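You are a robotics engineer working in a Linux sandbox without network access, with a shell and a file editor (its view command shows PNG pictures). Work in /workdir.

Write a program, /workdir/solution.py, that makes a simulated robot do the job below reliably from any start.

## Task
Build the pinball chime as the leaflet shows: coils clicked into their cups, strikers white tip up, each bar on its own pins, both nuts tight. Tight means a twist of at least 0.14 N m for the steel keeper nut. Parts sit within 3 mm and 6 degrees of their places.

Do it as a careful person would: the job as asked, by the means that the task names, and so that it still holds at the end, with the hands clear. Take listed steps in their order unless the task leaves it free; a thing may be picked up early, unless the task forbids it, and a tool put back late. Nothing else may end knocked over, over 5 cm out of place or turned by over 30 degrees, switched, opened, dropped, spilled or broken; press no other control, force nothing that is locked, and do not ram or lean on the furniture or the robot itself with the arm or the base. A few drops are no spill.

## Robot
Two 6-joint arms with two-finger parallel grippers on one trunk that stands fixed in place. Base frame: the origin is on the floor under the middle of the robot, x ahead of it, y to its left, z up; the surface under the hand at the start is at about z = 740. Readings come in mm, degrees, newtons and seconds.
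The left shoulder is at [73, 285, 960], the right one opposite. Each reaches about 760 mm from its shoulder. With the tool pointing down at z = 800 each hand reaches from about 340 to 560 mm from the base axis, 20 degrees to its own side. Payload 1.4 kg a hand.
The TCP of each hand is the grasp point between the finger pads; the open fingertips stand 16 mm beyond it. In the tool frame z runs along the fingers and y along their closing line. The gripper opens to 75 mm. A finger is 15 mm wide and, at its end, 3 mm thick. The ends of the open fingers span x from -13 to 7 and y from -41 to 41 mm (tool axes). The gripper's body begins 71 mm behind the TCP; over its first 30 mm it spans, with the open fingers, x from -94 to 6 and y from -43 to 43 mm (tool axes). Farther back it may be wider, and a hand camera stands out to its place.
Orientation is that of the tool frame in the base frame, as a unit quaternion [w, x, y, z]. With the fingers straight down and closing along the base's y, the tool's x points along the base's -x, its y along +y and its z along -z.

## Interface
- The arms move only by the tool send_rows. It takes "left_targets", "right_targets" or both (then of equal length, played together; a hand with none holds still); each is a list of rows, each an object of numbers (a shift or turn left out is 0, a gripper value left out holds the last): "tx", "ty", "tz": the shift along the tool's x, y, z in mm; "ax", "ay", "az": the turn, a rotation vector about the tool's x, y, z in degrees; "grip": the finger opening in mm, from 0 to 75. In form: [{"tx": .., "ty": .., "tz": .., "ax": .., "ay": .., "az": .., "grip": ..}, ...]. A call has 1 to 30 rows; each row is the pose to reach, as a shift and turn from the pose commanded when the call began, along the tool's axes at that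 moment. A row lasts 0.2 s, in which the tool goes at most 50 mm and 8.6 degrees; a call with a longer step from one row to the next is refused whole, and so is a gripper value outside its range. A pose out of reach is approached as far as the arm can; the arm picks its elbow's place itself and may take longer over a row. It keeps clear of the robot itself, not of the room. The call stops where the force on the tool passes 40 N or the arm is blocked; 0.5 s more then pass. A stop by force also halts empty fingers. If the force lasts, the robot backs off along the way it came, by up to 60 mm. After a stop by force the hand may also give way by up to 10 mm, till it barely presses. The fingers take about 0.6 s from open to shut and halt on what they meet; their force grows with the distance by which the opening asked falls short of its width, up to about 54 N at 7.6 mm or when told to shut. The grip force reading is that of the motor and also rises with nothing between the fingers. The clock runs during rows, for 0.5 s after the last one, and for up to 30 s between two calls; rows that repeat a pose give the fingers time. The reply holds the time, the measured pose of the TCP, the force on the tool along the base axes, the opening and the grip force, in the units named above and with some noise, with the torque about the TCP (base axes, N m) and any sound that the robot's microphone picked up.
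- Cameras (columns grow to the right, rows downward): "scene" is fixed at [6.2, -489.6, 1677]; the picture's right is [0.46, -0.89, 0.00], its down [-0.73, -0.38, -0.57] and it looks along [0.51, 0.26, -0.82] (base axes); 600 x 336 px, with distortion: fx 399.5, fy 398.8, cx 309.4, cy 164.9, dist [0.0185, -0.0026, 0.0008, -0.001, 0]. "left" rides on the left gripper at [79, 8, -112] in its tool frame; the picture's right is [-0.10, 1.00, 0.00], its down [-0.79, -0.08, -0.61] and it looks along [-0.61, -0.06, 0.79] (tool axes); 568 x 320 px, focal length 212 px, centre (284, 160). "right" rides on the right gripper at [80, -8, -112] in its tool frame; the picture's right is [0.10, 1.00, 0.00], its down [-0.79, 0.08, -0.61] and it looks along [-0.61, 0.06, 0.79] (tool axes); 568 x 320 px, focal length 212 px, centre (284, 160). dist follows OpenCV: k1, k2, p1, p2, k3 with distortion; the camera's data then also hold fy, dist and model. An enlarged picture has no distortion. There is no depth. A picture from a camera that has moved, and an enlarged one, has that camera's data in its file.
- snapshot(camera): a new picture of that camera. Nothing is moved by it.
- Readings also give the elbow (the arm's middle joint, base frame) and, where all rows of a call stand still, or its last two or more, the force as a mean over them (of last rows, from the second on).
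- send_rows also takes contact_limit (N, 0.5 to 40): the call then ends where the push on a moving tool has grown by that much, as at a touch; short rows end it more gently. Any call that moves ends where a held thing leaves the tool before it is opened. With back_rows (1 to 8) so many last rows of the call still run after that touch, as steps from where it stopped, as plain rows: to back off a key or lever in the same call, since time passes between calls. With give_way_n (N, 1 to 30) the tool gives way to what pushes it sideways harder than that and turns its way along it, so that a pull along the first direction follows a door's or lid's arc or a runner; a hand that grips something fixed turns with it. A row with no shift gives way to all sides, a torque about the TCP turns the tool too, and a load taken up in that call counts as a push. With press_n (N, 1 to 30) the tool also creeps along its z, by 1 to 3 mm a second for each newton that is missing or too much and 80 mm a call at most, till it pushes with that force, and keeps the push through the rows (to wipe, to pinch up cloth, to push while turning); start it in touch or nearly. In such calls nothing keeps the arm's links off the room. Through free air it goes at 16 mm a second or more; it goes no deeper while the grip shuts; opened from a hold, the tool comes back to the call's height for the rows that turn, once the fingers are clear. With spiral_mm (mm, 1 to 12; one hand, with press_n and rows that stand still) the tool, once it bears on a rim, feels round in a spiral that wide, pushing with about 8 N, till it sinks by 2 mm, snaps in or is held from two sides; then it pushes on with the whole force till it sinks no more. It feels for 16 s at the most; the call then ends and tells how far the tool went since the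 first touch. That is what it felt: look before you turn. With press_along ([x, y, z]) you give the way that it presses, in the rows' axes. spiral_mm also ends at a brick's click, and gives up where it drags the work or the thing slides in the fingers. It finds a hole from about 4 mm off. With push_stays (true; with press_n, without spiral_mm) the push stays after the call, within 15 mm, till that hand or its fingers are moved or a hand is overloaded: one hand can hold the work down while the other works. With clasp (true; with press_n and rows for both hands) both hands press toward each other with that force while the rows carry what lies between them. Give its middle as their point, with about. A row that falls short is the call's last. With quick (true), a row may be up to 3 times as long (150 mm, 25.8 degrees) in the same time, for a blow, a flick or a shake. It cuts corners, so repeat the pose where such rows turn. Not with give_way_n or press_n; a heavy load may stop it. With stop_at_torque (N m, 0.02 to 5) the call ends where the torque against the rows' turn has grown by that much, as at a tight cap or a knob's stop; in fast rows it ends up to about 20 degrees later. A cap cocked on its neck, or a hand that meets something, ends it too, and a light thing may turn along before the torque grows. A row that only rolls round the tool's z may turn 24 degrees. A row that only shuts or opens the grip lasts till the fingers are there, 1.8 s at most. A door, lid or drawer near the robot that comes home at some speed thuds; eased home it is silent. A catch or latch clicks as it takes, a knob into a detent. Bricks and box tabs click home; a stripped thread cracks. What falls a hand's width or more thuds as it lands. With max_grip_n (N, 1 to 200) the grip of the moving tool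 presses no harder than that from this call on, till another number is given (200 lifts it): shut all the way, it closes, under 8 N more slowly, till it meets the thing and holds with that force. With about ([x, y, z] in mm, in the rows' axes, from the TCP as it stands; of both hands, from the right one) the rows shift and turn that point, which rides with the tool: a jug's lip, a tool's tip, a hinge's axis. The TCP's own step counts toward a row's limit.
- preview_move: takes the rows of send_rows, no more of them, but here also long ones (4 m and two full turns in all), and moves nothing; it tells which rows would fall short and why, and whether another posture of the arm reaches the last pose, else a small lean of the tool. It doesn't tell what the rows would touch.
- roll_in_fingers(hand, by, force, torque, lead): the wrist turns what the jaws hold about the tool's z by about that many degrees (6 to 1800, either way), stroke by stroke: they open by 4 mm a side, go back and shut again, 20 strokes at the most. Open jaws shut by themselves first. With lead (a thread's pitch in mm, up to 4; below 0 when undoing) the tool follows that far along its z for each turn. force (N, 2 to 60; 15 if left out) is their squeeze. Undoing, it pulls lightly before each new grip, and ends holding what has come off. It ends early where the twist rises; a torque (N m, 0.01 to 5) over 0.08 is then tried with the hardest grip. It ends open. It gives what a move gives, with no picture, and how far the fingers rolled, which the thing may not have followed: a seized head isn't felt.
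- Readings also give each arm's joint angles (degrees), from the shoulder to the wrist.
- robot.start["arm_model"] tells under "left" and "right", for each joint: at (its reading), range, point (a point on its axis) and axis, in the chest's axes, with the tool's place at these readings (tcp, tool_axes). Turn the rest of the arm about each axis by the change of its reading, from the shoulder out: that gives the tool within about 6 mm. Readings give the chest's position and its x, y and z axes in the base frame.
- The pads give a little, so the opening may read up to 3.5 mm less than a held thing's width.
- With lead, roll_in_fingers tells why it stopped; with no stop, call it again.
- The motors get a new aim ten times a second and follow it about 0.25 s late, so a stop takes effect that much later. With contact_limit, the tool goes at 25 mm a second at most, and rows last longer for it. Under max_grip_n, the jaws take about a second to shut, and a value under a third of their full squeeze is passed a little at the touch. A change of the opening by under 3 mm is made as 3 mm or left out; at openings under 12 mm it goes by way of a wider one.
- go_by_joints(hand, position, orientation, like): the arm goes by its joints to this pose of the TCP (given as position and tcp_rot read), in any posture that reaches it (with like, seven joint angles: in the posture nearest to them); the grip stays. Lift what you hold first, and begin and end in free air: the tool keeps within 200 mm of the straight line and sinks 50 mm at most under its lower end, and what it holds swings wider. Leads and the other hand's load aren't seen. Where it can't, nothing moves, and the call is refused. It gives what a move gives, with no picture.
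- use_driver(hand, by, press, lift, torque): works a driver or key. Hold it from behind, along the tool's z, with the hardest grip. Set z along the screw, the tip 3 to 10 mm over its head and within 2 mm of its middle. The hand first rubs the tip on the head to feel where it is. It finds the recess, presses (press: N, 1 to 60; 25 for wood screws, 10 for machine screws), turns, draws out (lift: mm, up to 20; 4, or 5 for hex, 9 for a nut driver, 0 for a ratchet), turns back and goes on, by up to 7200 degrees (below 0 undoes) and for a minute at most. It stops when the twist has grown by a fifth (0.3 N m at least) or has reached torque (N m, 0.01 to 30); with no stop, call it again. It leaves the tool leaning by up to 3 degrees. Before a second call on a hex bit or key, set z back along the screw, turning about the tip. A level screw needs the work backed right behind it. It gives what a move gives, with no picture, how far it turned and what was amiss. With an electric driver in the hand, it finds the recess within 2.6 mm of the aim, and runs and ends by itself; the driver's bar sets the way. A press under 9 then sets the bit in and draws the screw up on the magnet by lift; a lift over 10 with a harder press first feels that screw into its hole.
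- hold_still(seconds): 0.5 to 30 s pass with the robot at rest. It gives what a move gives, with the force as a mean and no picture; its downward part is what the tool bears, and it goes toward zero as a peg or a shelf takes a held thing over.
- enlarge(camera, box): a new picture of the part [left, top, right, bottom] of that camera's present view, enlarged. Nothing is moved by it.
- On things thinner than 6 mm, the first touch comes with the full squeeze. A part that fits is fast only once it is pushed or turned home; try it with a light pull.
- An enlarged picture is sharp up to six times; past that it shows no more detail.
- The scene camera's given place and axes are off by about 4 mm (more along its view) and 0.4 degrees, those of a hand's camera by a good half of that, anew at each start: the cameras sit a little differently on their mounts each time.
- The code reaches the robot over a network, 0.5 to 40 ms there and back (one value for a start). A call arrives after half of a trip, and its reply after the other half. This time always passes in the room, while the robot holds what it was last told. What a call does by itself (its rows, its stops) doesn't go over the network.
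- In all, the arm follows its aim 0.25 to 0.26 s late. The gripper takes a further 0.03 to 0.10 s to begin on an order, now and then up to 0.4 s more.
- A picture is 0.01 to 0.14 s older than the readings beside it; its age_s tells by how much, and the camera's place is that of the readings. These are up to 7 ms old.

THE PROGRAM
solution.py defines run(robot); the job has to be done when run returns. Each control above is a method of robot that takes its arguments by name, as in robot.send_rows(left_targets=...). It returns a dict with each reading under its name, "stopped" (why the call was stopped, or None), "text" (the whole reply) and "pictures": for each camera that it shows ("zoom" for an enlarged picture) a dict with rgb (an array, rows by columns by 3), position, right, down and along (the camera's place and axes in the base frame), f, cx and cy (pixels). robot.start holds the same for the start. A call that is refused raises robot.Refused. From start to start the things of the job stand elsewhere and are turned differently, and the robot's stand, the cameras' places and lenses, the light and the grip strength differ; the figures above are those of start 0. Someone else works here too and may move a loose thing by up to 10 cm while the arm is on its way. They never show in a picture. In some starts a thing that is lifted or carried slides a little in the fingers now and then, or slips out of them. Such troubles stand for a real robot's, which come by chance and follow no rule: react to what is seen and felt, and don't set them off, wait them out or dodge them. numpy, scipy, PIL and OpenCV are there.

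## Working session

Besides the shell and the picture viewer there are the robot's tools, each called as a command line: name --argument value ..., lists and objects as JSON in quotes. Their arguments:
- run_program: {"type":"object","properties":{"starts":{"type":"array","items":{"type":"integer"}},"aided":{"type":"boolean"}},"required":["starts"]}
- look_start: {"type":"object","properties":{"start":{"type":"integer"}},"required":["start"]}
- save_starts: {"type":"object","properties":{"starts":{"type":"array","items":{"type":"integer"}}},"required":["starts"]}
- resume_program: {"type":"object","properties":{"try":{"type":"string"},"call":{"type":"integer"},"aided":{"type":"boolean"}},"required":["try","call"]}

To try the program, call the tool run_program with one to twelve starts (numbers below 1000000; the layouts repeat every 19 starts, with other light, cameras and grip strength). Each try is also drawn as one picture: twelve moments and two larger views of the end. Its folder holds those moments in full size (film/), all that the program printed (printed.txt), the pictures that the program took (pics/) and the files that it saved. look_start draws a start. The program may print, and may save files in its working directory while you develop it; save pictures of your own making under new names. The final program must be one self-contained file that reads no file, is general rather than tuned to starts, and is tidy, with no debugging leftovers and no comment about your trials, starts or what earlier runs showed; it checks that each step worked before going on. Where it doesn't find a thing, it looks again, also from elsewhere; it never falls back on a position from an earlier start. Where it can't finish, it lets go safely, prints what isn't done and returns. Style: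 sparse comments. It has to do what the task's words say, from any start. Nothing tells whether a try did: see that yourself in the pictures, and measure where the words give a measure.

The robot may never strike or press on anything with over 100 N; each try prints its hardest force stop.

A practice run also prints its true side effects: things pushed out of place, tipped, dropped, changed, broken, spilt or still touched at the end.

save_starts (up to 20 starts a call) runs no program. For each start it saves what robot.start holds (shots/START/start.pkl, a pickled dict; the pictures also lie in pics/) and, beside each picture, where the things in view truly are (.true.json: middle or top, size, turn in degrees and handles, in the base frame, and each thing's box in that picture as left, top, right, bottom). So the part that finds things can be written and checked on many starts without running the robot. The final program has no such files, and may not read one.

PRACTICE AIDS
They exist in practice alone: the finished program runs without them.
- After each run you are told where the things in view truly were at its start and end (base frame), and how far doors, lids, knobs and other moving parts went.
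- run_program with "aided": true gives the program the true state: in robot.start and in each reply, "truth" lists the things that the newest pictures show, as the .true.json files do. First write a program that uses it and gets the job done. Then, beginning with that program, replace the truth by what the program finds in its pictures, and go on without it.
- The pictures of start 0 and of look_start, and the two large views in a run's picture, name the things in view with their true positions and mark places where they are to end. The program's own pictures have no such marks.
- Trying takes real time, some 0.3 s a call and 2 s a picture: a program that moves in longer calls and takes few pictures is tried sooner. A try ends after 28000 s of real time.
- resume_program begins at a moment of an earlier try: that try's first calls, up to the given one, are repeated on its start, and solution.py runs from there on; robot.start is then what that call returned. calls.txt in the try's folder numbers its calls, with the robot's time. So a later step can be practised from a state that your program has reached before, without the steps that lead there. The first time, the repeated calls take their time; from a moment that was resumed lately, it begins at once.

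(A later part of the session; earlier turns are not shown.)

```bash
cd /workdir; cat src/e_things.py src/f_bench.py
```

```text
# ---------------------------------------------------------------- things and grasps

CLEAR = TABLE + STUD_TOP + 14
GAPE = 14.0
TIPS = hand_pieces(0)[0]
Way = namedtuple("Way", "merit arm hold")
Rest = namedtuple("Rest", "level shape poses")


class Thing:
    """Something on the table. Its place is relative to its bed, if it stands on another thing."""

    def __init__(self, name, shape, level, period=360, landmarks=()):
        self.name, self.own, self.level, self.period, self.landmarks = name, shape, level, period, landmarks
        self.rests = [Rest(z, shape, yawed(np.eye(4), range(0, period or 1, 4))) for z in {level, TABLE}]
        self.bed, self.place, self.riders = None, None, []
        self.last_seen = None

    @property
    def T(self):
        return self.place if self.bed is None else self.bed.T @ self.place

    @T.setter
    def T(self, T):
        self.place = T if self.bed is None else inv(self.bed.T) @ T

    @property
    def shape(self):
        s = Shape().add(self.own, (0, 0, 0))
        for rider in self.riders:
            s.add(rider.own, rider.place[:3, 3], 0.4 * (rider.kind in self.landmarks))
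        return s

    def set_on(self, bed, place):
        if self.bed:
            self.bed.riders.remove(self)
        self.bed, self.place = bed, place
        if bed:
            bed.riders.append(self)


class Part(Thing):
    """A part to be fitted; round ones have no period.

    It is pinched across width, pinch[0] above its foot and pinch[1] beyond the TCP,
    with the hand heading along way (own axes).
    """

    def __init__(self, kind, name, shape, level, width, pinch, force, way=None, shifts=(0,), ends=((0, 0, 0),)):
        super().__init__(name, shape, level, 0 if way is None else 180)
        self.ends, self.drop = np.array(ends, float), 10.0 if kind == "striker" else 0.0
        cube = np.array([(x, y, z) for x in (-18, 18) for y in (-18, 18) for z in (0, 5)])
        self.spots = [shape.corners()] if way is None else [end + cube for end in self.ends]
        self.kind, self.width, self.pinch, self.force = kind, width, pinch, force
        self.way = way or 0
        self.hand, self.berth = Hand(width, width + GAPE), 1.6 if kind == "strip" else 6.0
        self.holds = [(1 - abs(shift) / 300, self.hold(tilt, shift))
                      for tilt in range(0, 57, 4) for shift in shifts]
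        self.upright, self.middle = shape, shape.corners()[:, 2].max() / 2 * UP
        if way is None:
            tumbled = tumbled_shape(kind)
            self.on_side = pose(width / 2 * UP, rot((0, 90, 0))) @ pose(-self.middle)
            self.flip = pose(self.middle, rot((180, 0, 0))) @ pose(-self.middle)
            attitudes = [yawed(self.on_side, range(0, 360, 10))] + [[self.flip]] * (kind == "nut")
            self.rests += [Rest(TABLE + BLOCK_TOP, shape, [np.eye(4)])] * (kind == "striker")
            self.rests += [Rest(z, tumbled, poses) for z in (TABLE, TABLE + BLOCK_TOP) for poses in attitudes]

    def hold(self, tilt, shift=0):
        """The tool's pose in the part's axes."""
        return flat(0, 0, 0, self.way) @ pose((shift, 0, self.pinch[0]), downward(0, tilt)) @ pose(-self.pinch[1] * UP)

    def overturn(self, T):
        """Takes the part to be the other way up than a pose has it; gives the right pose."""
        self.own = self.rests[-1].shape
        return T @ self.flip

    @property
    def tumbled(self):
        return self.own is not self.upright

    @property
    def sway(self):
        """The lean from which it is left to fall into place when it is put down."""
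        return 22 if self.tumbled and self.kind != "striker" else 0

    def floor(self, T):
        return float(apply(T, self.own.corners())[:, 2].min())

    def grounded(self, T):
        """Whether, at T, it leaves the fingertips no room under its foot."""
        return self.tumbled or self.floor(T) < TABLE + 7


class Hand:
    """The room that the hand takes up between two openings."""

    def __init__(self, narrow, wide):
        pieces = [np.vstack(pair) for pair in zip(hand_pieces(narrow), hand_pieces(wide))]
        self.bulk = np.vstack(pieces[1:3] + pieces[4:])
        faces = [np.unique(ConvexHull(piece).equations.round(5), axis=0) for piece in pieces]
        self.faces, self.firsts = np.vstack(faces), np.cumsum([0] + [len(f) for f in faces[:-1]])

    def clearance(self, T, cloud):
        P = apply(inv(T), cloud)
        P = P[(P[:, 2] < 40) & (np.abs(P[:, 1]) < 90) & (np.abs(P[:, 0]) < 125)]
        apart = np.maximum.reduceat(P @ self.faces[:, :3].T + self.faces[:, 3], self.firsts, 1)
        return float(min(apart.min(initial=30), apply(T, self.bulk)[:, 2].min() - TABLE + 1))


def stance(arm, part, hold, site, cloud, sway=0):
    """The merit (0 to 1 if it will do) and the best tool pose for a part held so at site; it may lean by sway."""
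    way, pinch = bearing(site[:3, 3] - arm.chain.base), pose(part.pinch[1] * UP)
    floor, grounded = part.floor(site), part.grounded(site)
    if part.kind == "nut" or part.tumbled:
        apart = np.hypot(*(cloud - apply(site, part.middle))[:, :2].T)
        cloud = cloud[(apart > 25 + 25 * part.tumbled) | (cloud[:, 2] > floor + 4)]
    if part.period:
        spins = np.array([0, 180])
    elif lying(site):
        spins = np.array([0, 180]) - heading_of(hold)
    else:
        turns = np.outer((0, 10, 20, 30, 45, 60) + (80, 100, 120) * part.tumbled, (-1, 1)).ravel()[1:]
        spins = np.sign(site[2, 2]) * (way + turns - heading_of(site @ hold))
    best = -9.0, None
    for spin in spins:
        T = site @ flat(0, 0, 0, spin) @ hold
        lean = np.clip(np.clip(tilt_of(T), -25, 44) - tilt_of(T), -sway, sway)
        T = T @ pinch @ pose(R=rot((0, -lean, 0))) @ inv(pinch)
        if abs(tilt_of(T)) > 70:
            continue
        if grounded:
            T = raised(T, max(0, floor + 1.5 - apply(T, TIPS)[:, 2].min()))
        merit = 1 - abs(wrap(heading_of(T) - way)) / 450 - abs(tilt_of(T)) / 240 - abs(lean) / 100
        if merit > best[0]:
            merit *= min((part.hand.clearance(T, cloud) - 2) / part.berth, 1)
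        if merit > max(best[0], 0):
            merit *= min((arm.room(T) - 2) / 12, arm.room(raised(T, max(45, CLEAR - site[2, 3]))) / 10, 1)
        if merit > best[0]:
            best = merit, T
    return best


# ---------------------------------------------------------------- finding things

class Bench:
    """The two arms, and where everything is."""

    def __init__(self, robot):
        state = {k: v for k, v in robot.start.items() if k != "pictures"}
        self.arms = [Arm(robot, side, state) for side in ("left", "right")]
        self.frame = Thing("frame", frame_shape(), TABLE, landmarks=("coil",))
        self.block = Thing("parts block", block_shape(), TABLE, landmarks=("coil", "striker", "nut"))
        on_block, on_rest = TABLE + BLOCK_TOP, TABLE + RAILS
        self.coils = [Part("coil", "coil", coil_shape(), on_block, 31, (27, 2), 60) for _ in NOTES]
        self.strikers = [Part("striker", "striker", striker_shape(), TABLE + 5, 11, (46, 8), 30) for _ in NOTES]
        self.nuts = [Part("nut", "nut", nut_shape(), on_block, 20, (9.5, 12), 25) for _ in range(2)]
        self.bars = {note: Part("bar", note + " bar", bar_shape(length, span), on_rest, 32, (2, 8), 40, 90,
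                                (0, -15, min(12 - length / 2, -55)), ((0, -span / 2, 0), (0, span / 2, 0)))
                     for note, (_, length, span) in NOTES.items()}
        self.strip = Part("strip", "keeper strip", strip_shape(), on_rest, 20, (2.5, 10), 40, 0, (0, -28, 28, -78),
                          ((-STUD_X, 0, 0), (STUD_X, 0, 0)))
        for k in range(3):
            self.coils[k].set_on(self.block, flat(64 * (k - 1), 68, BLOCK_TOP))
            self.strikers[k].set_on(self.block, flat(62 * (k - 1), 0, 5))
        for nut, x in zip(self.nuts, (-35, 35)):
            nut.set_on(self.block, flat(x, -65, BLOCK_TOP))
        self.things = [self.frame, self.block, self.strip, *self.bars.values(),
                       *self.coils, *self.strikers, *self.nuts]
        self.trained, self.rests = [], None

    def standing(self):
        held = [arm.load for arm in self.arms]
        return [t for t in self.things if t not in held and (t.bed or t).place is not None]

    def cloud(self, but):
        """Points on all things but one; the rests of the flat parts count as obstacles to the round ones."""
        clouds = [apply(t.T, t.own.cloud()) for t in self.standing() if t is not but]
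        return np.vstack(clouds + ([self.rests] if but and not but.period else []))

    def screen(self, arm, view, thing):
        """Tells the view what may hide a thing."""
        back = inv(arm.camera)
        view.solids = [(t.own, back @ t.T) for t in self.standing() if t is not thing and t.bed is not thing]
        if arm.load not in (None, thing):
            view.solids.append((arm.load.own, inv(arm.mount) @ arm.held))

    def match(self, arm, view, thing, T, slack):
        """Fits a standing thing that is within slack of T."""
        loose = 1 if arm in self.trained else 4
        if lying(T):
            sigma = (2, slack, slack, slack, 1, 0.01)
        elif isinstance(thing, Part):
            lean = 0.5 * loose if thing.period else 0.3
            sigma = (slack, slack, loose * (0.4 if thing.bed is self.block else 2), lean, lean, slack / 2 if thing.period else 0.01)
        else:
            sigma = (slack + 4 * loose,) * 3 + (loose, loose, 3)
        fit = Fit(view, thing.shape, inv(arm.camera) @ T, sigma, slack, thing.middle if lying(T) else (0, 0, 0))
        enough = fit.count > (40 if thing.period else 12)
        fit.good = enough and fit.score > 0.55
        return fit

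    def scan(self, arm, view, thing, centre, reach, poses):
        """Fits of a thing at its likeliest places round centre, the best first."""
        cell = 1.5 if not thing.period else 2.0 if reach < 50 else 3.0 if isinstance(thing, Part) else 4.0
        found = seek(view, arm.camera, thing.shape, centre, reach, poses, cell)
        others = [t for t in self.standing() if t.name == thing.name and t is not thing]
        fits = [self.match(arm, view, thing, T, 4 * cell) for T in found]
        for fit in fits:
            fit.good &= all(norm(apply(arm.camera @ fit.T, t.middle) - apply(t.T, t.middle)) > 0.7 * t.width + 3 for t in others)
        return sorted(fits, key=lambda fit: -fit.good - fit.score)

    def note(self, arm, thing, fit):
        if thing.period and thing.bed is None:
            if thing.place is None:
                thing.T = arm.camera @ fit.T
            arm.learn(thing, fit)
        thing.T = arm.camera @ fit.T

    def sight(self, arm, view, thing):
        """Updates a thing's pose from a view; it may have been moved."""
        self.screen(arm, view, thing)
        if thing.bed is self.block:
            thing.place = flat(*thing.place[:2, 3], thing.level - TABLE, yaw_of(thing.place))
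        fit = self.match(arm, view, thing, thing.T, 4)
        if fit.score < 0.7 or not fit.good:
            fit = max(fit, self.match(arm, view, thing, thing.T, 10), key=lambda f: f.good + f.score)
        if fit.score < 0.7 or not fit.good:
            turns = yawed(pose(R=thing.T[:3, :3]), range(-6, 7, 2) if thing.period or lying(thing.T) else [0])
            again = self.scan(arm, view, thing, thing.T[:3, 3], 24, turns)[0]
            if again.score > (0.55 if thing.period else 0.66):
                fit = max(fit, again, key=lambda f: f.good + f.score)
        if fit.good:
            self.note(arm, thing, fit)
        return fit.good

    def on_block(self, point):
        return self.block.place is not None and (np.abs(apply(inv(self.block.T), point)[:2]) < (95, 100)).all()

    def candidates(self, arm, view, thing, centre, reach):
        """Good fits of a lost thing, in all the ways that it may have come to rest; the most complete first."""
        self.screen(arm, view, thing)
        fits = []
        for rest in thing.rests:
            thing.own = rest.shape
            for fit in self.scan(arm, view, thing, np.r_[centre[:2], rest.level], reach, rest.poses):
                fit.rest, fit.place = rest, arm.camera @ fit.T
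                if fit.good and (thing.period or self.on_block(apply(fit.place, thing.middle)) == (rest.level > TABLE)):
                    fits.append(fit)
        return sorted(fits, key=lambda fit: -fit.whole - fit.score)

    def discover(self, arm, things, centre, reach):
        """Searches all that the hand camera sees; gives the places where something shows only in part."""
        view, hints = arm.look_round(), []
        for thing in things:
            fits = self.candidates(arm, view, thing, centre, reach)
            if not thing.period:
                for fit in [fit for fit in fits if fit.whole > 0.4 and norm(fit.place[:2, 3] - fits[0].place[:2, 3]) > 25][:1]:
                    fits[1] = fit
                any(self.examine(arm, thing, apply(fit.place, thing.middle)) for fit in fits[:2] if fit.whole > 0.4)
                continue
            least = (0.58, 0.58) if isinstance(thing, Part) else (0.66, 0.3)
            sure = next((fit for fit in fits if fit.score > least[0] and fit.whole > least[1]), None)
            if sure:
                thing.level = sure.rest.level
                self.note(arm, thing, sure)
            else:
                hints += [fit.place[:3, 3] for fit in fits if fit.score > 0.65][:1]
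        return hints

    def examine(self, arm, part, point):
        """Looks closely at what may be a lost round part, to tell how it lies."""
        with suppress(Failed):
            self.travel(arm, self.viewpoint(arm, point, 120), 75)
        view = arm.look(point + 34 * np.vstack([np.eye(3), -np.eye(3)]))
        fit = next((fit for fit in self.candidates(arm, view, part, point, 18) if fit.score > 0.62 and fit.whole > 0.5), None)
        if fit is None:
            return False
        part.level, part.own = fit.rest.level, fit.rest.shape
        if part.kind == "striker":
            foot, tip = (np.nanpercentile(np.r_[view.skin(fit.T, 5.4, z)[..., 0].ravel(), 0], 30) for z in ((3, 4, 5, 6), (49, 50, 51, 52)))
            if foot > tip > 0:
                fit.T = part.overturn(fit.T)
        if not part.tumbled and part.level > TABLE:
            part.set_on(self.block, np.eye(4))
        self.note(arm, part, fit)
        return True

    # ------------------------------------------------------------ getting about

    def home(self, arm, swing=0):
        out = rot((0, 0, swing * np.sign(arm.chain.base[1])))[:2, 0]
        return pose((*(arm.chain.base[:2] + 200 * out), TABLE + 240), downward(0, 0))

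    def over(self, arm, T):
        """T, raised till the hand and its load clear everything."""
        return raised(T, max(0.0, CLEAR - arm.lowest(T)))

    def clear(self, arm, step=15.0):
        rise = self.over(arm, arm.tool)[2, 3] - arm.tool[2, 3]
        if rise > 3:
            arm.lift(rise, step)

    def travel(self, arm, goal, grip=None, exact=False):
        """Parks the other arm out of the way, and goes to goal or above it."""
        other, hand = self.arms[arm is self.arms[0]], apply(goal, [(0, 0, 0), (100, 0, -150)])[:, :2]
        apart = lambda swing: np.hypot(*(hand - self.home(other, swing)[:2, 3]).T).min()
        self.park(other, next((swing for swing in (0, 25) if apart(swing) > 230), 50))
        self.cross(arm, goal, grip, exact)

    def cross(self, arm, goal, grip=None, exact=False):
        arm.parked = None
        self.clear(arm)
        for extra in (0, 30, 60):
            target = raised(self.over(arm, goal), extra)
            if arm.approach(target, grip, 35) if exact else arm.move(target, grip=grip):
                return
            if norm(gap(arm.tool, target)[:3]) < 25:
                return
            arm.lift(30, 10)
        raise Failed("the way is blocked")

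    def park(self, arm, swing=0):
        if arm.parked is None or arm.parked < swing:
            self.cross(arm, self.home(arm, swing))
            arm.parked = swing

    def viewpoint(self, arm, point, height, swing=0.0):
        """A pose in reach from which the camera sees a point, clear of the fingers."""
        way = bearing(point - arm.chain.base)
        for tilt in (0, 10, 20, 30, 40):
            R = downward(way + swing, tilt)
            eye, ray = R @ arm.mount[:3, 3], R @ (-0.3, 0, 1)
            ahead = eye - ray * (height + eye[2]) / ray[2]
            for short in (0, 30) if tilt < 40 else range(0, 400, 40):
                T = pose((*(point - ahead - short * rot((0, 0, way))[:, 0])[:2], TABLE + height), R)
                if arm.room(T) > 5:
                    return T
        return self.home(arm)

    def train(self, arm):
        """Learns an arm's joint errors from views of the frame."""
        if arm in self.trained:
            return
        for height, swing in ((190, 0), (150, -35), (150, 35), (130, 0)):
            with suppress(Failed):
                self.travel(arm, self.viewpoint(arm, self.frame.T[:3, 3], height, swing), 75)
            view = arm.look(apply(self.frame.T, self.frame.own.corners()), wide=True)
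            self.screen(arm, view, self.frame)
            fit = self.scan(arm, view, self.frame, self.frame.T[:3, 3], 140, yawed(flat(0, 0, 0, yaw_of(self.frame.T)), range(-32, 33, 4)))[0]
            if fit.good:
                self.note(arm, self.frame, fit)
        self.trained.append(arm)

    def search(self, things, points):
        """Looks from above one point after another, and from nearer where something half shows."""
        points, tried = list(points), []
        while missing := [thing for thing in things if thing.place is None]:
            points = [p for p in points if all(norm(p[:2] - q[:2]) > 45 for q in tried)]
            if not points or len(tried) > 24:
                raise Hopeless(f"the {missing[0].name} was not found")
            tried.append(points[0])
            arm = min(self.arms, key=lambda a: norm(points[0] - a.chain.base))
            height, reach = (250, 260) if missing[0].period else (170, 170)
            with suppress(Failed):
                self.travel(arm, self.viewpoint(arm, points[0], height), 0)
            points = self.discover(arm, missing, points[0], reach) + points

    def survey(self):
        for arm in self.arms:
            self.park(arm)
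            if not any(arm.find_mount() for _ in range(3)):
                print(f"The {arm.side} camera is used with its given place.")
        table = [np.array([x, y, TABLE]) for x in (480, 330, 650) for y in (0, -250, 250, -480, 450)]
        for arm in self.arms[::-1]:
            if self.frame.place is None:
                table = self.discover(arm, [self.frame], table[0], 420) + table
        self.search([self.frame], table)
        for arm in self.arms:
            self.train(arm)
        beside = apply(self.frame.T, [(250, 30, 0), (-200, -130, 0), (-320, 0, 0)])
        self.search([self.block], [beside[0]] + table)
        self.search([self.strip, *self.bars.values()], [*beside[1:]] + table)
        self.rests = np.vstack([apply(t.T, t.own.cloud()) for t in (self.strip, *self.bars.values())])

    def forget(self, thing):
        if thing.place is not None:
            thing.last_seen = thing.T[:3, 3]
            thing.set_on(None, None)

    def find_lost(self):
        """Searches round the places where the missing things were last seen."""
        for thing in self.things:
            if thing.place is None and all(arm.load is not thing for arm in self.arms):
                ring = [rot((0, 0, a))[:, 0] * r for r in (90, 190) for a in (0, 180, 90, 270)]
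                self.search([thing], thing.last_seen + np.array([(0, 0, 0)] + ring))
```

```bash
cd /workdir; cat src/g_job.py
```

```text
# ---------------------------------------------------------------- picking and placing

class Builder(Bench):
    def __init__(self, robot):
        super().__init__(robot)
        self.fitted, self.todo = [], [step[0] for step in self.steps()]

    def ways(self, part, site, among=None, sway=0):
        """Those arms and holds that will do for a part at site, the best first."""
        if among is None:
            holds = [(1.0, part.hold(tilt)) for tilt in range(-180, 180, 5)] if part.tumbled else part.holds
            among = [Way(merit, arm, hold) for merit, hold in holds for arm in self.arms]
        cloud = self.cloud(part)
        ways = [way._replace(merit=way.merit * stance(way.arm, part, way.hold, site, cloud, sway)[0]) for way in among]
        return sorted((way for way in ways if way.merit > 0), key=lambda way: -way.merit)

    def free_spots(self, part):
        """Poses on the bare table, among the things of the job, that leave room for a part; the best first."""
        taken = np.vstack([self.rests, self.cloud(part)])[::3, :2]
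        hull, near = ConvexHull(taken).equations, cKDTree(taken)
        outline, spots, chosen = part.own.cloud()[::5], [], []
        for x in range(240, 720, 10):
            for y in range(-560, 560, 20):
                way = np.mean([bearing((x, y) - arm.chain.base[:2]) for arm in self.arms])
                for turn in (0, -20, 20, -40, 40, -60, 60) if part.period else (0,):
                    T = flat(x, y, TABLE, way + turn - part.way)
                    points = apply(T, outline)[:, :2]
                    if (points @ hull[:, :2].T + hull[:, 2]).max() < 15 and (room := near.query(points)[0].min()) > 16:
                        spots.append((min(room, 45) - abs(turn) / 10 - np.hypot(x - 380, y) / 12, T))
        for _, T in sorted(spots, key=lambda spot: -spot[0]):
            if len(chosen) < 30 and all(norm(gap(T, other)) > 35 for other in chosen):
                chosen.append(T)
        return chosen

    def stopover(self, part, inward, onward, spots):
        """The merit, way in and spot of the best change from one of the inward ways to one of the onward ways."""
        best = 0.0, None, None
        for spot in spots if inward else []:
            first = self.ways(part, spot, inward, part.sway)
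            if first and first[0].merit > best[0]:
                merit = min(first[0].merit, 1 if onward is None else max([0] + [w.merit for w in self.ways(part, spot, onward)]))
                if merit > best[0]:
                    best = merit, first[0], spot
            if best[0] > 0.6 * min(inward[0].merit, onward[0].merit if onward else 1):
                break
        return best

    def righting(self, part, inward):
        """A stopover that stands a tumbled part up, or else lays it so that the next one can."""
        spots = self.free_spots(part)[:10]
        best = self.stopover(part, inward, None, spots)
        if best[0] < 0.15:
            onward = [way._replace(merit=1.0) for spot in spots[:2] for way in self.ways(part, spot, None, part.sway)
                      if abs(tilt_of(way.hold)) > 35]
            laid = [spot @ T for spot in spots[:5] for T in yawed(part.on_side, range(0, 360, 30))]
            merit, way, spot = self.stopover(part, inward, onward, laid)
            if merit / 3 > best[0]:
                best = merit / 3, way, spot
        return best

    def plan(self, parts, site):
        """The part and way that do best on the trip to site, and the spot for a change of grasp if it takes one."""
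        upright, plans = [part for part in parts if not part.tumbled], []
        if upright:
            onward = self.onward(upright[0], site)
            plans = [(way.merit, part, way, None) for part in upright for way in self.ways(part, part.T, onward)[:1]]
        for part in upright:
            if onward and all(plan[0] < 0.22 * onward[0].merit for plan in plans):
                merit, way, spot = self.stopover(part, self.ways(part, part.T)[:10], onward[:10], self.free_spots(part))
                plans += [(0.3 * merit, part, way, spot)] if way else []
        for part in parts:
            if part.tumbled and not plans:
                merit, way, spot = self.righting(part, self.ways(part, part.T))
                plans += [(merit, part, way, spot)] if way else []
        if not plans:
            raise Hopeless(f"no hand can take the {parts[0].name} to its place")
        return max(plans, key=lambda plan: plan[0])[1:]

    def onward(self, part, site):
        """The ways of fitting a part; from a steep hand the holes of a flat one can't be seen."""
        return [way for way in self.ways(part, site) if not part.period or tilt_of(way.hold) < 38]

    def see_part(self, arm, part):
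        """Updates the pose of a part, and that of its bed if enough of it is in view."""
        for _ in range(2):
            things = [part.bed, part] if part.bed else [part]
            view = arm.look(*(apply(thing.T, thing.own.corners()) for thing in things), wide=not part.bed)
            if part.bed and len(view.visible(part.bed.shape, inv(arm.camera) @ part.bed.T)[0]) < 70:
                things = [part]
            missing = next((thing for thing in things if not self.sight(arm, view, thing)), None)
            if not missing:
                return
        raise Lost(missing)

    def reach(self, arm, part, hold):
        """Sets the open fingers round a part; hold is in the part's axes."""
        self.travel(arm, raised(part.T @ hold, 40), 60, exact=True)
        top = apply(part.T, part.own.corners())[:, 2].max() - apply(part.T @ hold, TIPS)[:, 2].min()
        pinch = np.array([0, 0, part.pinch[1]])
        for k in range(6):
            self.see_part(arm, part)
            goal = raised(part.T @ hold, 0 if k else top + 10)
            point = apply(arm.tool, pinch)
            shift, turn = apply(goal, pinch) - point, norm(gap(goal, arm.tool)[3:])
            if k > 1 and norm(shift) < 1.0 + 0.2 * k and turn < 2:
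                return
            if k < 2 or turn >= 2:
                arm.approach(goal, part.width + GAPE)
            else:
                arm.trim(point, 0.8 * shift)

    def pick(self, arm, part, hold):
        hold = inv(part.T) @ stance(arm, part, hold, part.T, self.cloud(part))[1]
        self.reach(arm, part, hold)
        if part.grounded(part.T) and apply(part.T @ hold, TIPS)[:, 2].min() < part.floor(part.T) + 2.5:
            arm.steer(arm.pushing(apply(arm.tool, 16 * UP), (0.5, 1, 1.5, 1.5)))
        arm.jaws(0, part.force)
        if abs(arm.width - part.width + 1) > 3.5:
            arm.jaws(part.width + 2 * GAPE)
            raise Lost(part)
        with suppress(Lost):
            self.see_part(arm, part)
        arm.load, arm.held = part, inv(arm.tool) @ part.T @ flat(0, 0, 0, heading_of(hold) - part.way)
        self.forget(part)
        arm.lift(28, 6)

    def see_load(self, arm, view):
        """Measures how the load sits in the fingers."""
        part = arm.load
        self.screen(arm, view, part)
        start, pivot = inv(arm.mount) @ arm.held, apply(inv(arm.held), (0, 0, part.pinch[1]))
        spin = 1.0 if part.period else 0.01
        fit = Fit(view, part.own, start, (0.5, 0.5, 0.5, 0.7, 0.7, 0.7 * spin), 1.5, pivot)
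        wide = Fit(view, part.own, start, (3, 3, 3, 5, 5, 3 * spin), 6, pivot)
        if wide.score > fit.score + 0.1:
            fit = wide
        if fit.score < 0.6:
            centre = pose((0, 0, part.pinch[1]))
            slid = [inv(arm.mount) @ centre @ pose((x, 0, z), rot((0, a, 0))) @ inv(centre) @ arm.held
                    for a in (0, -12, 12, -24, 24) for x in (0, -8, 8) for z in (0, 7)]
            fits = [Fit(view, part.own, T, (5, 5, 5, 7, 7, 3 * spin), 6, pivot) for T in slid]
            fit = max([fit] + [f for f in fits if f.score > 0.65 and f.count > 0.6 * fit.count], key=lambda f: f.score)
        if fit.score > 0.5:
            arm.held = arm.mount @ fit.T
        return fit.score > 0.5

    def offset(self, arm, seat):
        """Looks, and gives the load's pose in the axes of its seat."""
        load, site = arm.tool @ arm.held, self.frame.T @ seat
        details = [np.vstack([apply(load, spot), apply(site, spot)]) for spot in arm.load.spots]
        for _ in range(3):
            view = arm.look(*details, apply(self.frame.T, self.frame.own.corners()))
            missing = self.frame if not self.sight(arm, view, self.frame) else \
                None if self.see_load(arm, view) else arm.load
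            if not missing:
                return inv(self.frame.T @ seat) @ arm.tool @ arm.held
        raise Lost(missing)

    def miss(self, part, off):
        return float(np.hypot(*(apply(off, part.ends) - part.ends)[:, :2].T).max())

    def over_seat(self, arm, seat, height):
        return self.frame.T @ seat @ flat(0, 0, height) @ inv(arm.held)

    def carry(self, arm, seat, entry):
        """Takes the load to above its seat; gives the seat turned to suit the hand."""
        part = arm.load
        site = raised(self.frame.T @ seat, part.drop)
        turned = stance(arm, part, inv(arm.held), site, self.cloud(part))[1] @ arm.held
        seat = seat @ flat(0, 0, 0, yaw_of(inv(site) @ turned))
        self.travel(arm, self.over_seat(arm, seat, entry + 15), exact=True)
        self.offset(arm, seat)
        arm.approach(self.over_seat(arm, seat, entry + 13))
        self.offset(arm, seat)
        return seat

    def line_up(self, arm, seat, height):
        """Brings the load to a height over its seat, averaging out the scatter of the approaches."""
        part, off, gain = arm.load, None, 1.0
        for k in range(6):
            if off is None or lean_of(off) > 1.5 or self.miss(part, pose(R=off[:3, :3])) > 0.5:
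                arm.approach(self.over_seat(arm, seat, height))
                gain = 0.9
            else:
                point = apply(arm.tool @ arm.held, (0, 0, 0))
                arm.trim(point, gain * (apply(self.frame.T @ seat, height * UP) - point))
                gain = 0.6
            off = self.offset(arm, seat)
            if self.miss(part, off) < 0.6 + 0.1 * k and lean_of(off) < 1.5:
                break
        return off

    def insert(self, arm, seat, entry, stop):
        """Lowers the load past the height entry to the height stop."""
        part = arm.load
        for attempt in range(6):
            off = self.line_up(arm, seat, entry + 2.5)
            arm.lift(entry - 2 - off[2, 3], 2)
            off = self.offset(arm, seat)
            if apply(off, part.ends)[:, 2].max() > entry - 3 and self.miss(part, off) < 2:
                push = (5.0 if part.kind == "coil" else 2.5) + 0.5 * attempt
                path = arm.pushing((arm.tool @ arm.held)[:3, 3], push * np.array([0.2, 0.4, 0.6, 0.8, 1, 1, 1, 0.6, 0.3, 0]))
                arm.steer(path[:-3] + [raised(T, -4) for T in path[-3:]])
                off = self.offset(arm, seat)
            if apply(off, part.ends)[:, 2].max() < entry - 2.5 and self.miss(part, off) < 2:
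                arm.lift(min(stop - off[2, 3], -0.5))
                return
        raise Failed(f"the {part.name} did not go in")

    def press(self, arm):
        """Pushes the load down till it snaps in."""
        arm.heard = ""
        for slant, most in ((0.25, 25), (0.5, 33)):
            rest, done = arm.aim, 0
            path = arm.pushing((arm.tool @ arm.held)[:3, 3], np.arange(1, most + 1), slant)
            for upto in range(17, most + 1, 4):
                if not arm.steer(path[done + 1:upto:2] + [path[upto - 1]] * 2):
                    arm.aim, done = arm.read, 0
                    break
                done = upto
                if arm.heard:
                    break
            arm.steer(path[:done][::-3] + arm.line(path[0] if done else arm.aim, rest, 8))
            if arm.heard:
                return
        raise Failed(f"the {arm.load.name} did not snap in")

    def let_go(self, arm, seat):
        part = arm.load
        arm.load = None
        arm.jaws(part.width + GAPE)
        part.set_on(self.frame, seat)
        self.clear(arm, 8)
        return part

    def put_down(self, arm, spot=None):
        """Leaves the load on the table, at spot or wherever there is room."""
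        part = arm.load
        self.clear(arm)
        spots = self.free_spots(part)
        spots += [T @ side for T in spots[:5] for side in yawed(part.on_side, range(0, 360, 45))] if part.tumbled else []
        for spot in ([] if spot is None else [spot]) + spots:
            merit, goal = stance(arm, part, inv(arm.held), spot, self.cloud(part), part.sway)
            if merit > 0:
                break
        else:
            raise Failed(f"there is no room to put the {part.name} down")
        release = goal @ arm.held
        self.travel(arm, raised(goal, 40), exact=True)
        for height in (16, 8):
            view = arm.look(apply(arm.tool @ arm.held, part.own.corners()), wide=True)
            self.see_load(arm, view)
            if not part.tumbled or part.kind == "striker":
                goal = release @ inv(arm.held)
            arm.approach(raised(goal, TABLE + height - arm.lowest(goal)))
        for _ in range(8):
            before = arm.tool[2, 3]
            arm.lift(-4, 2)
            if before - arm.tool[2, 3] < 1.2 and arm.lowest(arm.tool) < TABLE + 7:
                break
        else:
            raise Failed(f"the {part.name} did not get down to the table")
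        arm.lift(3)
        left = arm.tool @ arm.held
        arm.load, part.level = None, TABLE
        part.set_on(None, flat(*left[:2, 3], TABLE, yaw_of(left)))
        arm.jaws(part.width + GAPE + 16 * part.tumbled)
        self.clear(arm, 8)
        if part.tumbled:
            self.forget(part)

    # ------------------------------------------------------------ the nuts

    def plan_strokes(self, nut):
        """The arm, tilt and first and last heading of the widest easy stroke round a nut."""
        site, cloud = nut.T[:3, 3], self.cloud(nut)
        cloud = cloud[np.hypot(*(cloud - site)[:, :2].T) > 25]
        best = 0.0, None
        for arm in self.arms:
            way = bearing(site - arm.chain.base)
            for tilt in range(0, 49, 6):
                def free(turn):
                    T = flat(*site, way + turn) @ nut.hold(tilt, 0)
                    return arm.room(raised(T, 12)) > 14 and arm.room(raised(T, 50)) > 5 and nut.hand.clearance(T, cloud) > 6
                first, last = (side * next((a for a in range(0, 90, 10) if not free(side * (a + 10))), 90) for side in (1, -1))
                if free(0) and first - last + 50 - tilt > best[0] and first > last:
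                    best = first - last + 50 - tilt, (arm, tilt, way + first, way + last)
        if best[1] is None:
            raise Hopeless("no hand can turn the nut")
        return best[1]

    def turned(self, arm, nut, angle):
        """The aim after the hand has gone round the nut's axis."""
        axis = pose(nut.T[:3, 3])
        return arm.as_read(axis @ flat(0, 0, 0, angle) @ inv(axis) @ arm.tool) @ inv(arm.read) @ arm.aim

    def stray(self, arm, nut):
        """Looks, and gives the shift that would centre the open fingers on a nut."""
        place = nut.place
        seen = self.sight(arm, arm.look(apply(nut.T, nut.own.corners())), nut)
        middle, nut.place = apply(nut.T, (nut.pinch[0] + 0.5) * UP), place
        return seen * np.array([0.6, 0.6, 0.35]) * np.clip(middle - apply(arm.tool, nut.pinch[1] * UP), -5, 5)

    def twist(self, arm, nut):
        """The torque with which a nut resists being done up."""
        wrench = arm.wrench
        return wrench[5] + np.cross(arm.tool[:3, 3] - nut.T[:3, 3], wrench[:3])[2] / 1000

    def wring(self, arm, nut, path, enough):
        """Goes along a path in steps till the twist is enough; gives the twist reached twice, and the steps taken."""
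        twists, taken = [0.0, self.twist(arm, nut)], 0
        while taken < len(path) and sorted(twists)[-2] < enough:
            arm.steer(arm.line(arm.aim, path[taken], 4, 4) + [path[taken]] * 2)
            twists.append(self.twist(arm, nut))
            taken += 1
        return sorted(twists)[-2], taken

    def screw(self, nut):
        """Runs a nut down its stud and tightens it; gives the twist beyond the arm's own friction."""
        arm, tilt, first, last = self.plan_strokes(nut)
        self.review(arm, nut)
        self.reach(arm, nut, flat(0, 0, 0, (first + last) / 2 - yaw_of(nut.T)) @ nut.hold(tilt, 0))
        n = int(np.ceil((first - last) / 8))
        shares = np.r_[0, (np.arange(n) + 0.5) / n, 1]
        arc = [self.turned(arm, nut, (0.5 - s) * (first - last)) for s in shares]
        shifts, idle, hard = np.zeros((2, 3)), [0.05], [0.0]
        path, done = arc, len(arc) // 2
        for _ in range(int(4500 / (first - last))):
            arm.steer([raised(T, 4) for T in path[:done][::-1]] + [raised(path[0], 2), path[0]])
            shifts[0] += self.stray(arm, nut)
            path = [pose((1 - s, s) @ shifts) @ T for s, T in zip(shares, arc)]
            friction, done = np.clip(np.median(idle), 0.04, 0.08), 1
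            arm.steer([path[0]] * 2, 0, max_grip_n=200)
            if arm.width < nut.width / 2:
                arm.jaws(nut.width + GAPE)
                raise Lost(nut)
            if max(hard) < TIGHT:
                free = arm.steer(path[1:], stop_at_torque=0.12)
                done = len(path) if free else 1 + int(np.argmin([norm(gap(arm.aim, T)[3:]) for T in path]))
                idle += [self.twist(arm, nut)] * free
            if done < len(path):
                twist, taken = self.wring(arm, nut, path[done:], friction + 1.5 * TIGHT)
                hard.append(twist - friction)
                done += taken
            arm.jaws(nut.width + GAPE)
            if max(hard) > 1.5 * TIGHT or sum(twist > TIGHT for twist in hard) > 3:
                break
            if done == len(path):
                shifts[1] += self.stray(arm, nut)
        self.clear(arm, 8)
        nut.place = flat(*nut.place[:2, 3], NUT_SEAT + 1.5)
        self.review(arm, nut)
        if max(hard) < TIGHT or nut.place[2, 3] - NUT_SEAT > 2.5:
            raise Failed("the nut did not come down tight")
        return max(hard)

    # ------------------------------------------------------------ the job

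    def steps(self):
        """In the leaflet's order: name, parts that will do, seat, and heights of entry, letting go and rest."""
        cups = {note: (x, BACK_ROW - span / 2) for note, (x, _, span) in NOTES.items()}
        for note, at in cups.items():
            yield f"coil of the {note} bar", self.coils, flat(*at, PLATE), RING - PLATE, 2, 0
        for note, at in cups.items():
            yield f"striker of the {note} bar", self.strikers, flat(*at, PLATE), 40, 10, 0
        for note, at in cups.items():
            yield f"{note} bar", [self.bars[note]], flat(*at, GROMMET), PIN_TOP - GROMMET, 0, 0
        yield "keeper strip", [self.strip], flat(0, BACK_ROW, SHOULDER), STUD_TOP - SHOULDER, 0, 0
        for side, x in (("left", -STUD_X), ("right", STUD_X)):
            yield f"{side} nut", self.nuts, flat(x, BACK_ROW, NUT_SEAT), STUD_TOP - NUT_SEAT, 3.5, 4.4

    def fetch(self, parts, seat):
        """Gets one of the parts into a hand that can bring it to its seat."""
        for _ in range(6):
            self.find_lost()
            site = raised(self.frame.T @ seat, parts[0].drop)
            arm = next((arm for arm in self.arms if arm.load), None)
            if arm is None:
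                part, way, spot = self.plan(parts, site)
                self.pick(way.arm, part, way.hold)
                if spot is None:
                    return way.arm
                self.put_down(way.arm, spot)
                continue
            part, inward = arm.load, [Way(1.0, arm, inv(arm.held))]
            if part.tumbled:
                self.put_down(arm, self.righting(part, inward)[2])
            elif stance(arm, part, inv(arm.held), site, self.cloud(part))[0] > -0.1:
                return arm
            else:
                self.put_down(arm, self.stopover(part, inward, self.onward(part, site)[:10], self.free_spots(part))[2])
        raise Failed(f"the {parts[0].name} could not be brought near")

    def review(self, arm, part):
        """Looks at the frame and a part on it from above, and from the sides if need be."""
        for height, swing in ((150, 0), (140, 35), (140, -35)):
            self.travel(arm, self.viewpoint(arm, (part.T[:3, 3] + self.frame.T[:3, 3]) / 2, height, swing))
            try:
                return self.see_part(arm, part)
            except Lost as why:
                lost = why
        raise lost

    def seated(self, part, seat):
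        off = inv(seat) @ part.place
        return self.miss(part, off) < 2.5 and abs(off[2, 3]) < 2.8 and lean_of(off) < 5

    def place(self, arm, seat, entry, stop, rest):
        part = arm.load
        seat = self.carry(arm, seat, entry)
        self.insert(arm, seat, entry, stop)
        if part.kind == "coil":
            self.press(arm)
            return self.let_go(arm, seat)
        seat = raised(seat, rest)
        self.let_go(arm, seat)
        for look in (self.see_part, self.review):
            with suppress(Lost):
                look(arm, part)
                if self.seated(part, seat):
                    part.place = seat
                    return part
        self.review(arm, part)
        if not self.seated(part, seat):
            raise Failed(f"the {part.name} does not sit in its place")
        part.place = seat
        return part

    def give_up_on(self, thing):
        """Marks a thing as missing, after freeing the hand that had it."""
        for arm in self.arms:
            if arm.load is thing and arm.width > thing.width / 2:
                self.put_down(arm)
            elif arm.load is thing:
                arm.load = None
                thing.set_on(None, arm.tool @ arm.held)
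        if thing not in self.fitted:
            self.forget(thing)

    def persist(self, action):
        """Tries an action again and again, finding what has gone astray in between."""
        lost = None
        for tries_left in range(7, -1, -1):
            try:
                if lost:
                    self.give_up_on(lost)
                    lost = None
                self.find_lost()
                return action()
            except Failed as why:
                if not tries_left or isinstance(why, Hopeless):
                    raise
                print(f"Trying again: {why}.")
                lost = why.thing if isinstance(why, Lost) else lost

    def build(self):
        self.survey()
        for name, parts, seat, *heights in self.steps():
            def fit():
                return self.place(self.fetch([p for p in parts if p not in self.fitted], seat), seat, *heights)

            part = self.persist(fit)
            self.fitted.append(part)
            if part.kind == "nut":
                print(f"{name}: tightened with {self.persist(lambda: self.screw(part)):.2f} N m")
            self.todo.remove(name)

    def retire(self):
        for arm in self.arms:
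            if arm.load:
                self.put_down(arm)
        for arm in self.arms:
            self.park(arm)


def run(robot):
    builder = Builder(robot)
    for task in (builder.build, builder.retire):
        try:
            task()
        except (Failed, robot.Refused) as why:
            print(f"Stopped: {why}.")
    print("Not done: " + ", ".join(builder.todo) if builder.todo else "The chime is built.")
```

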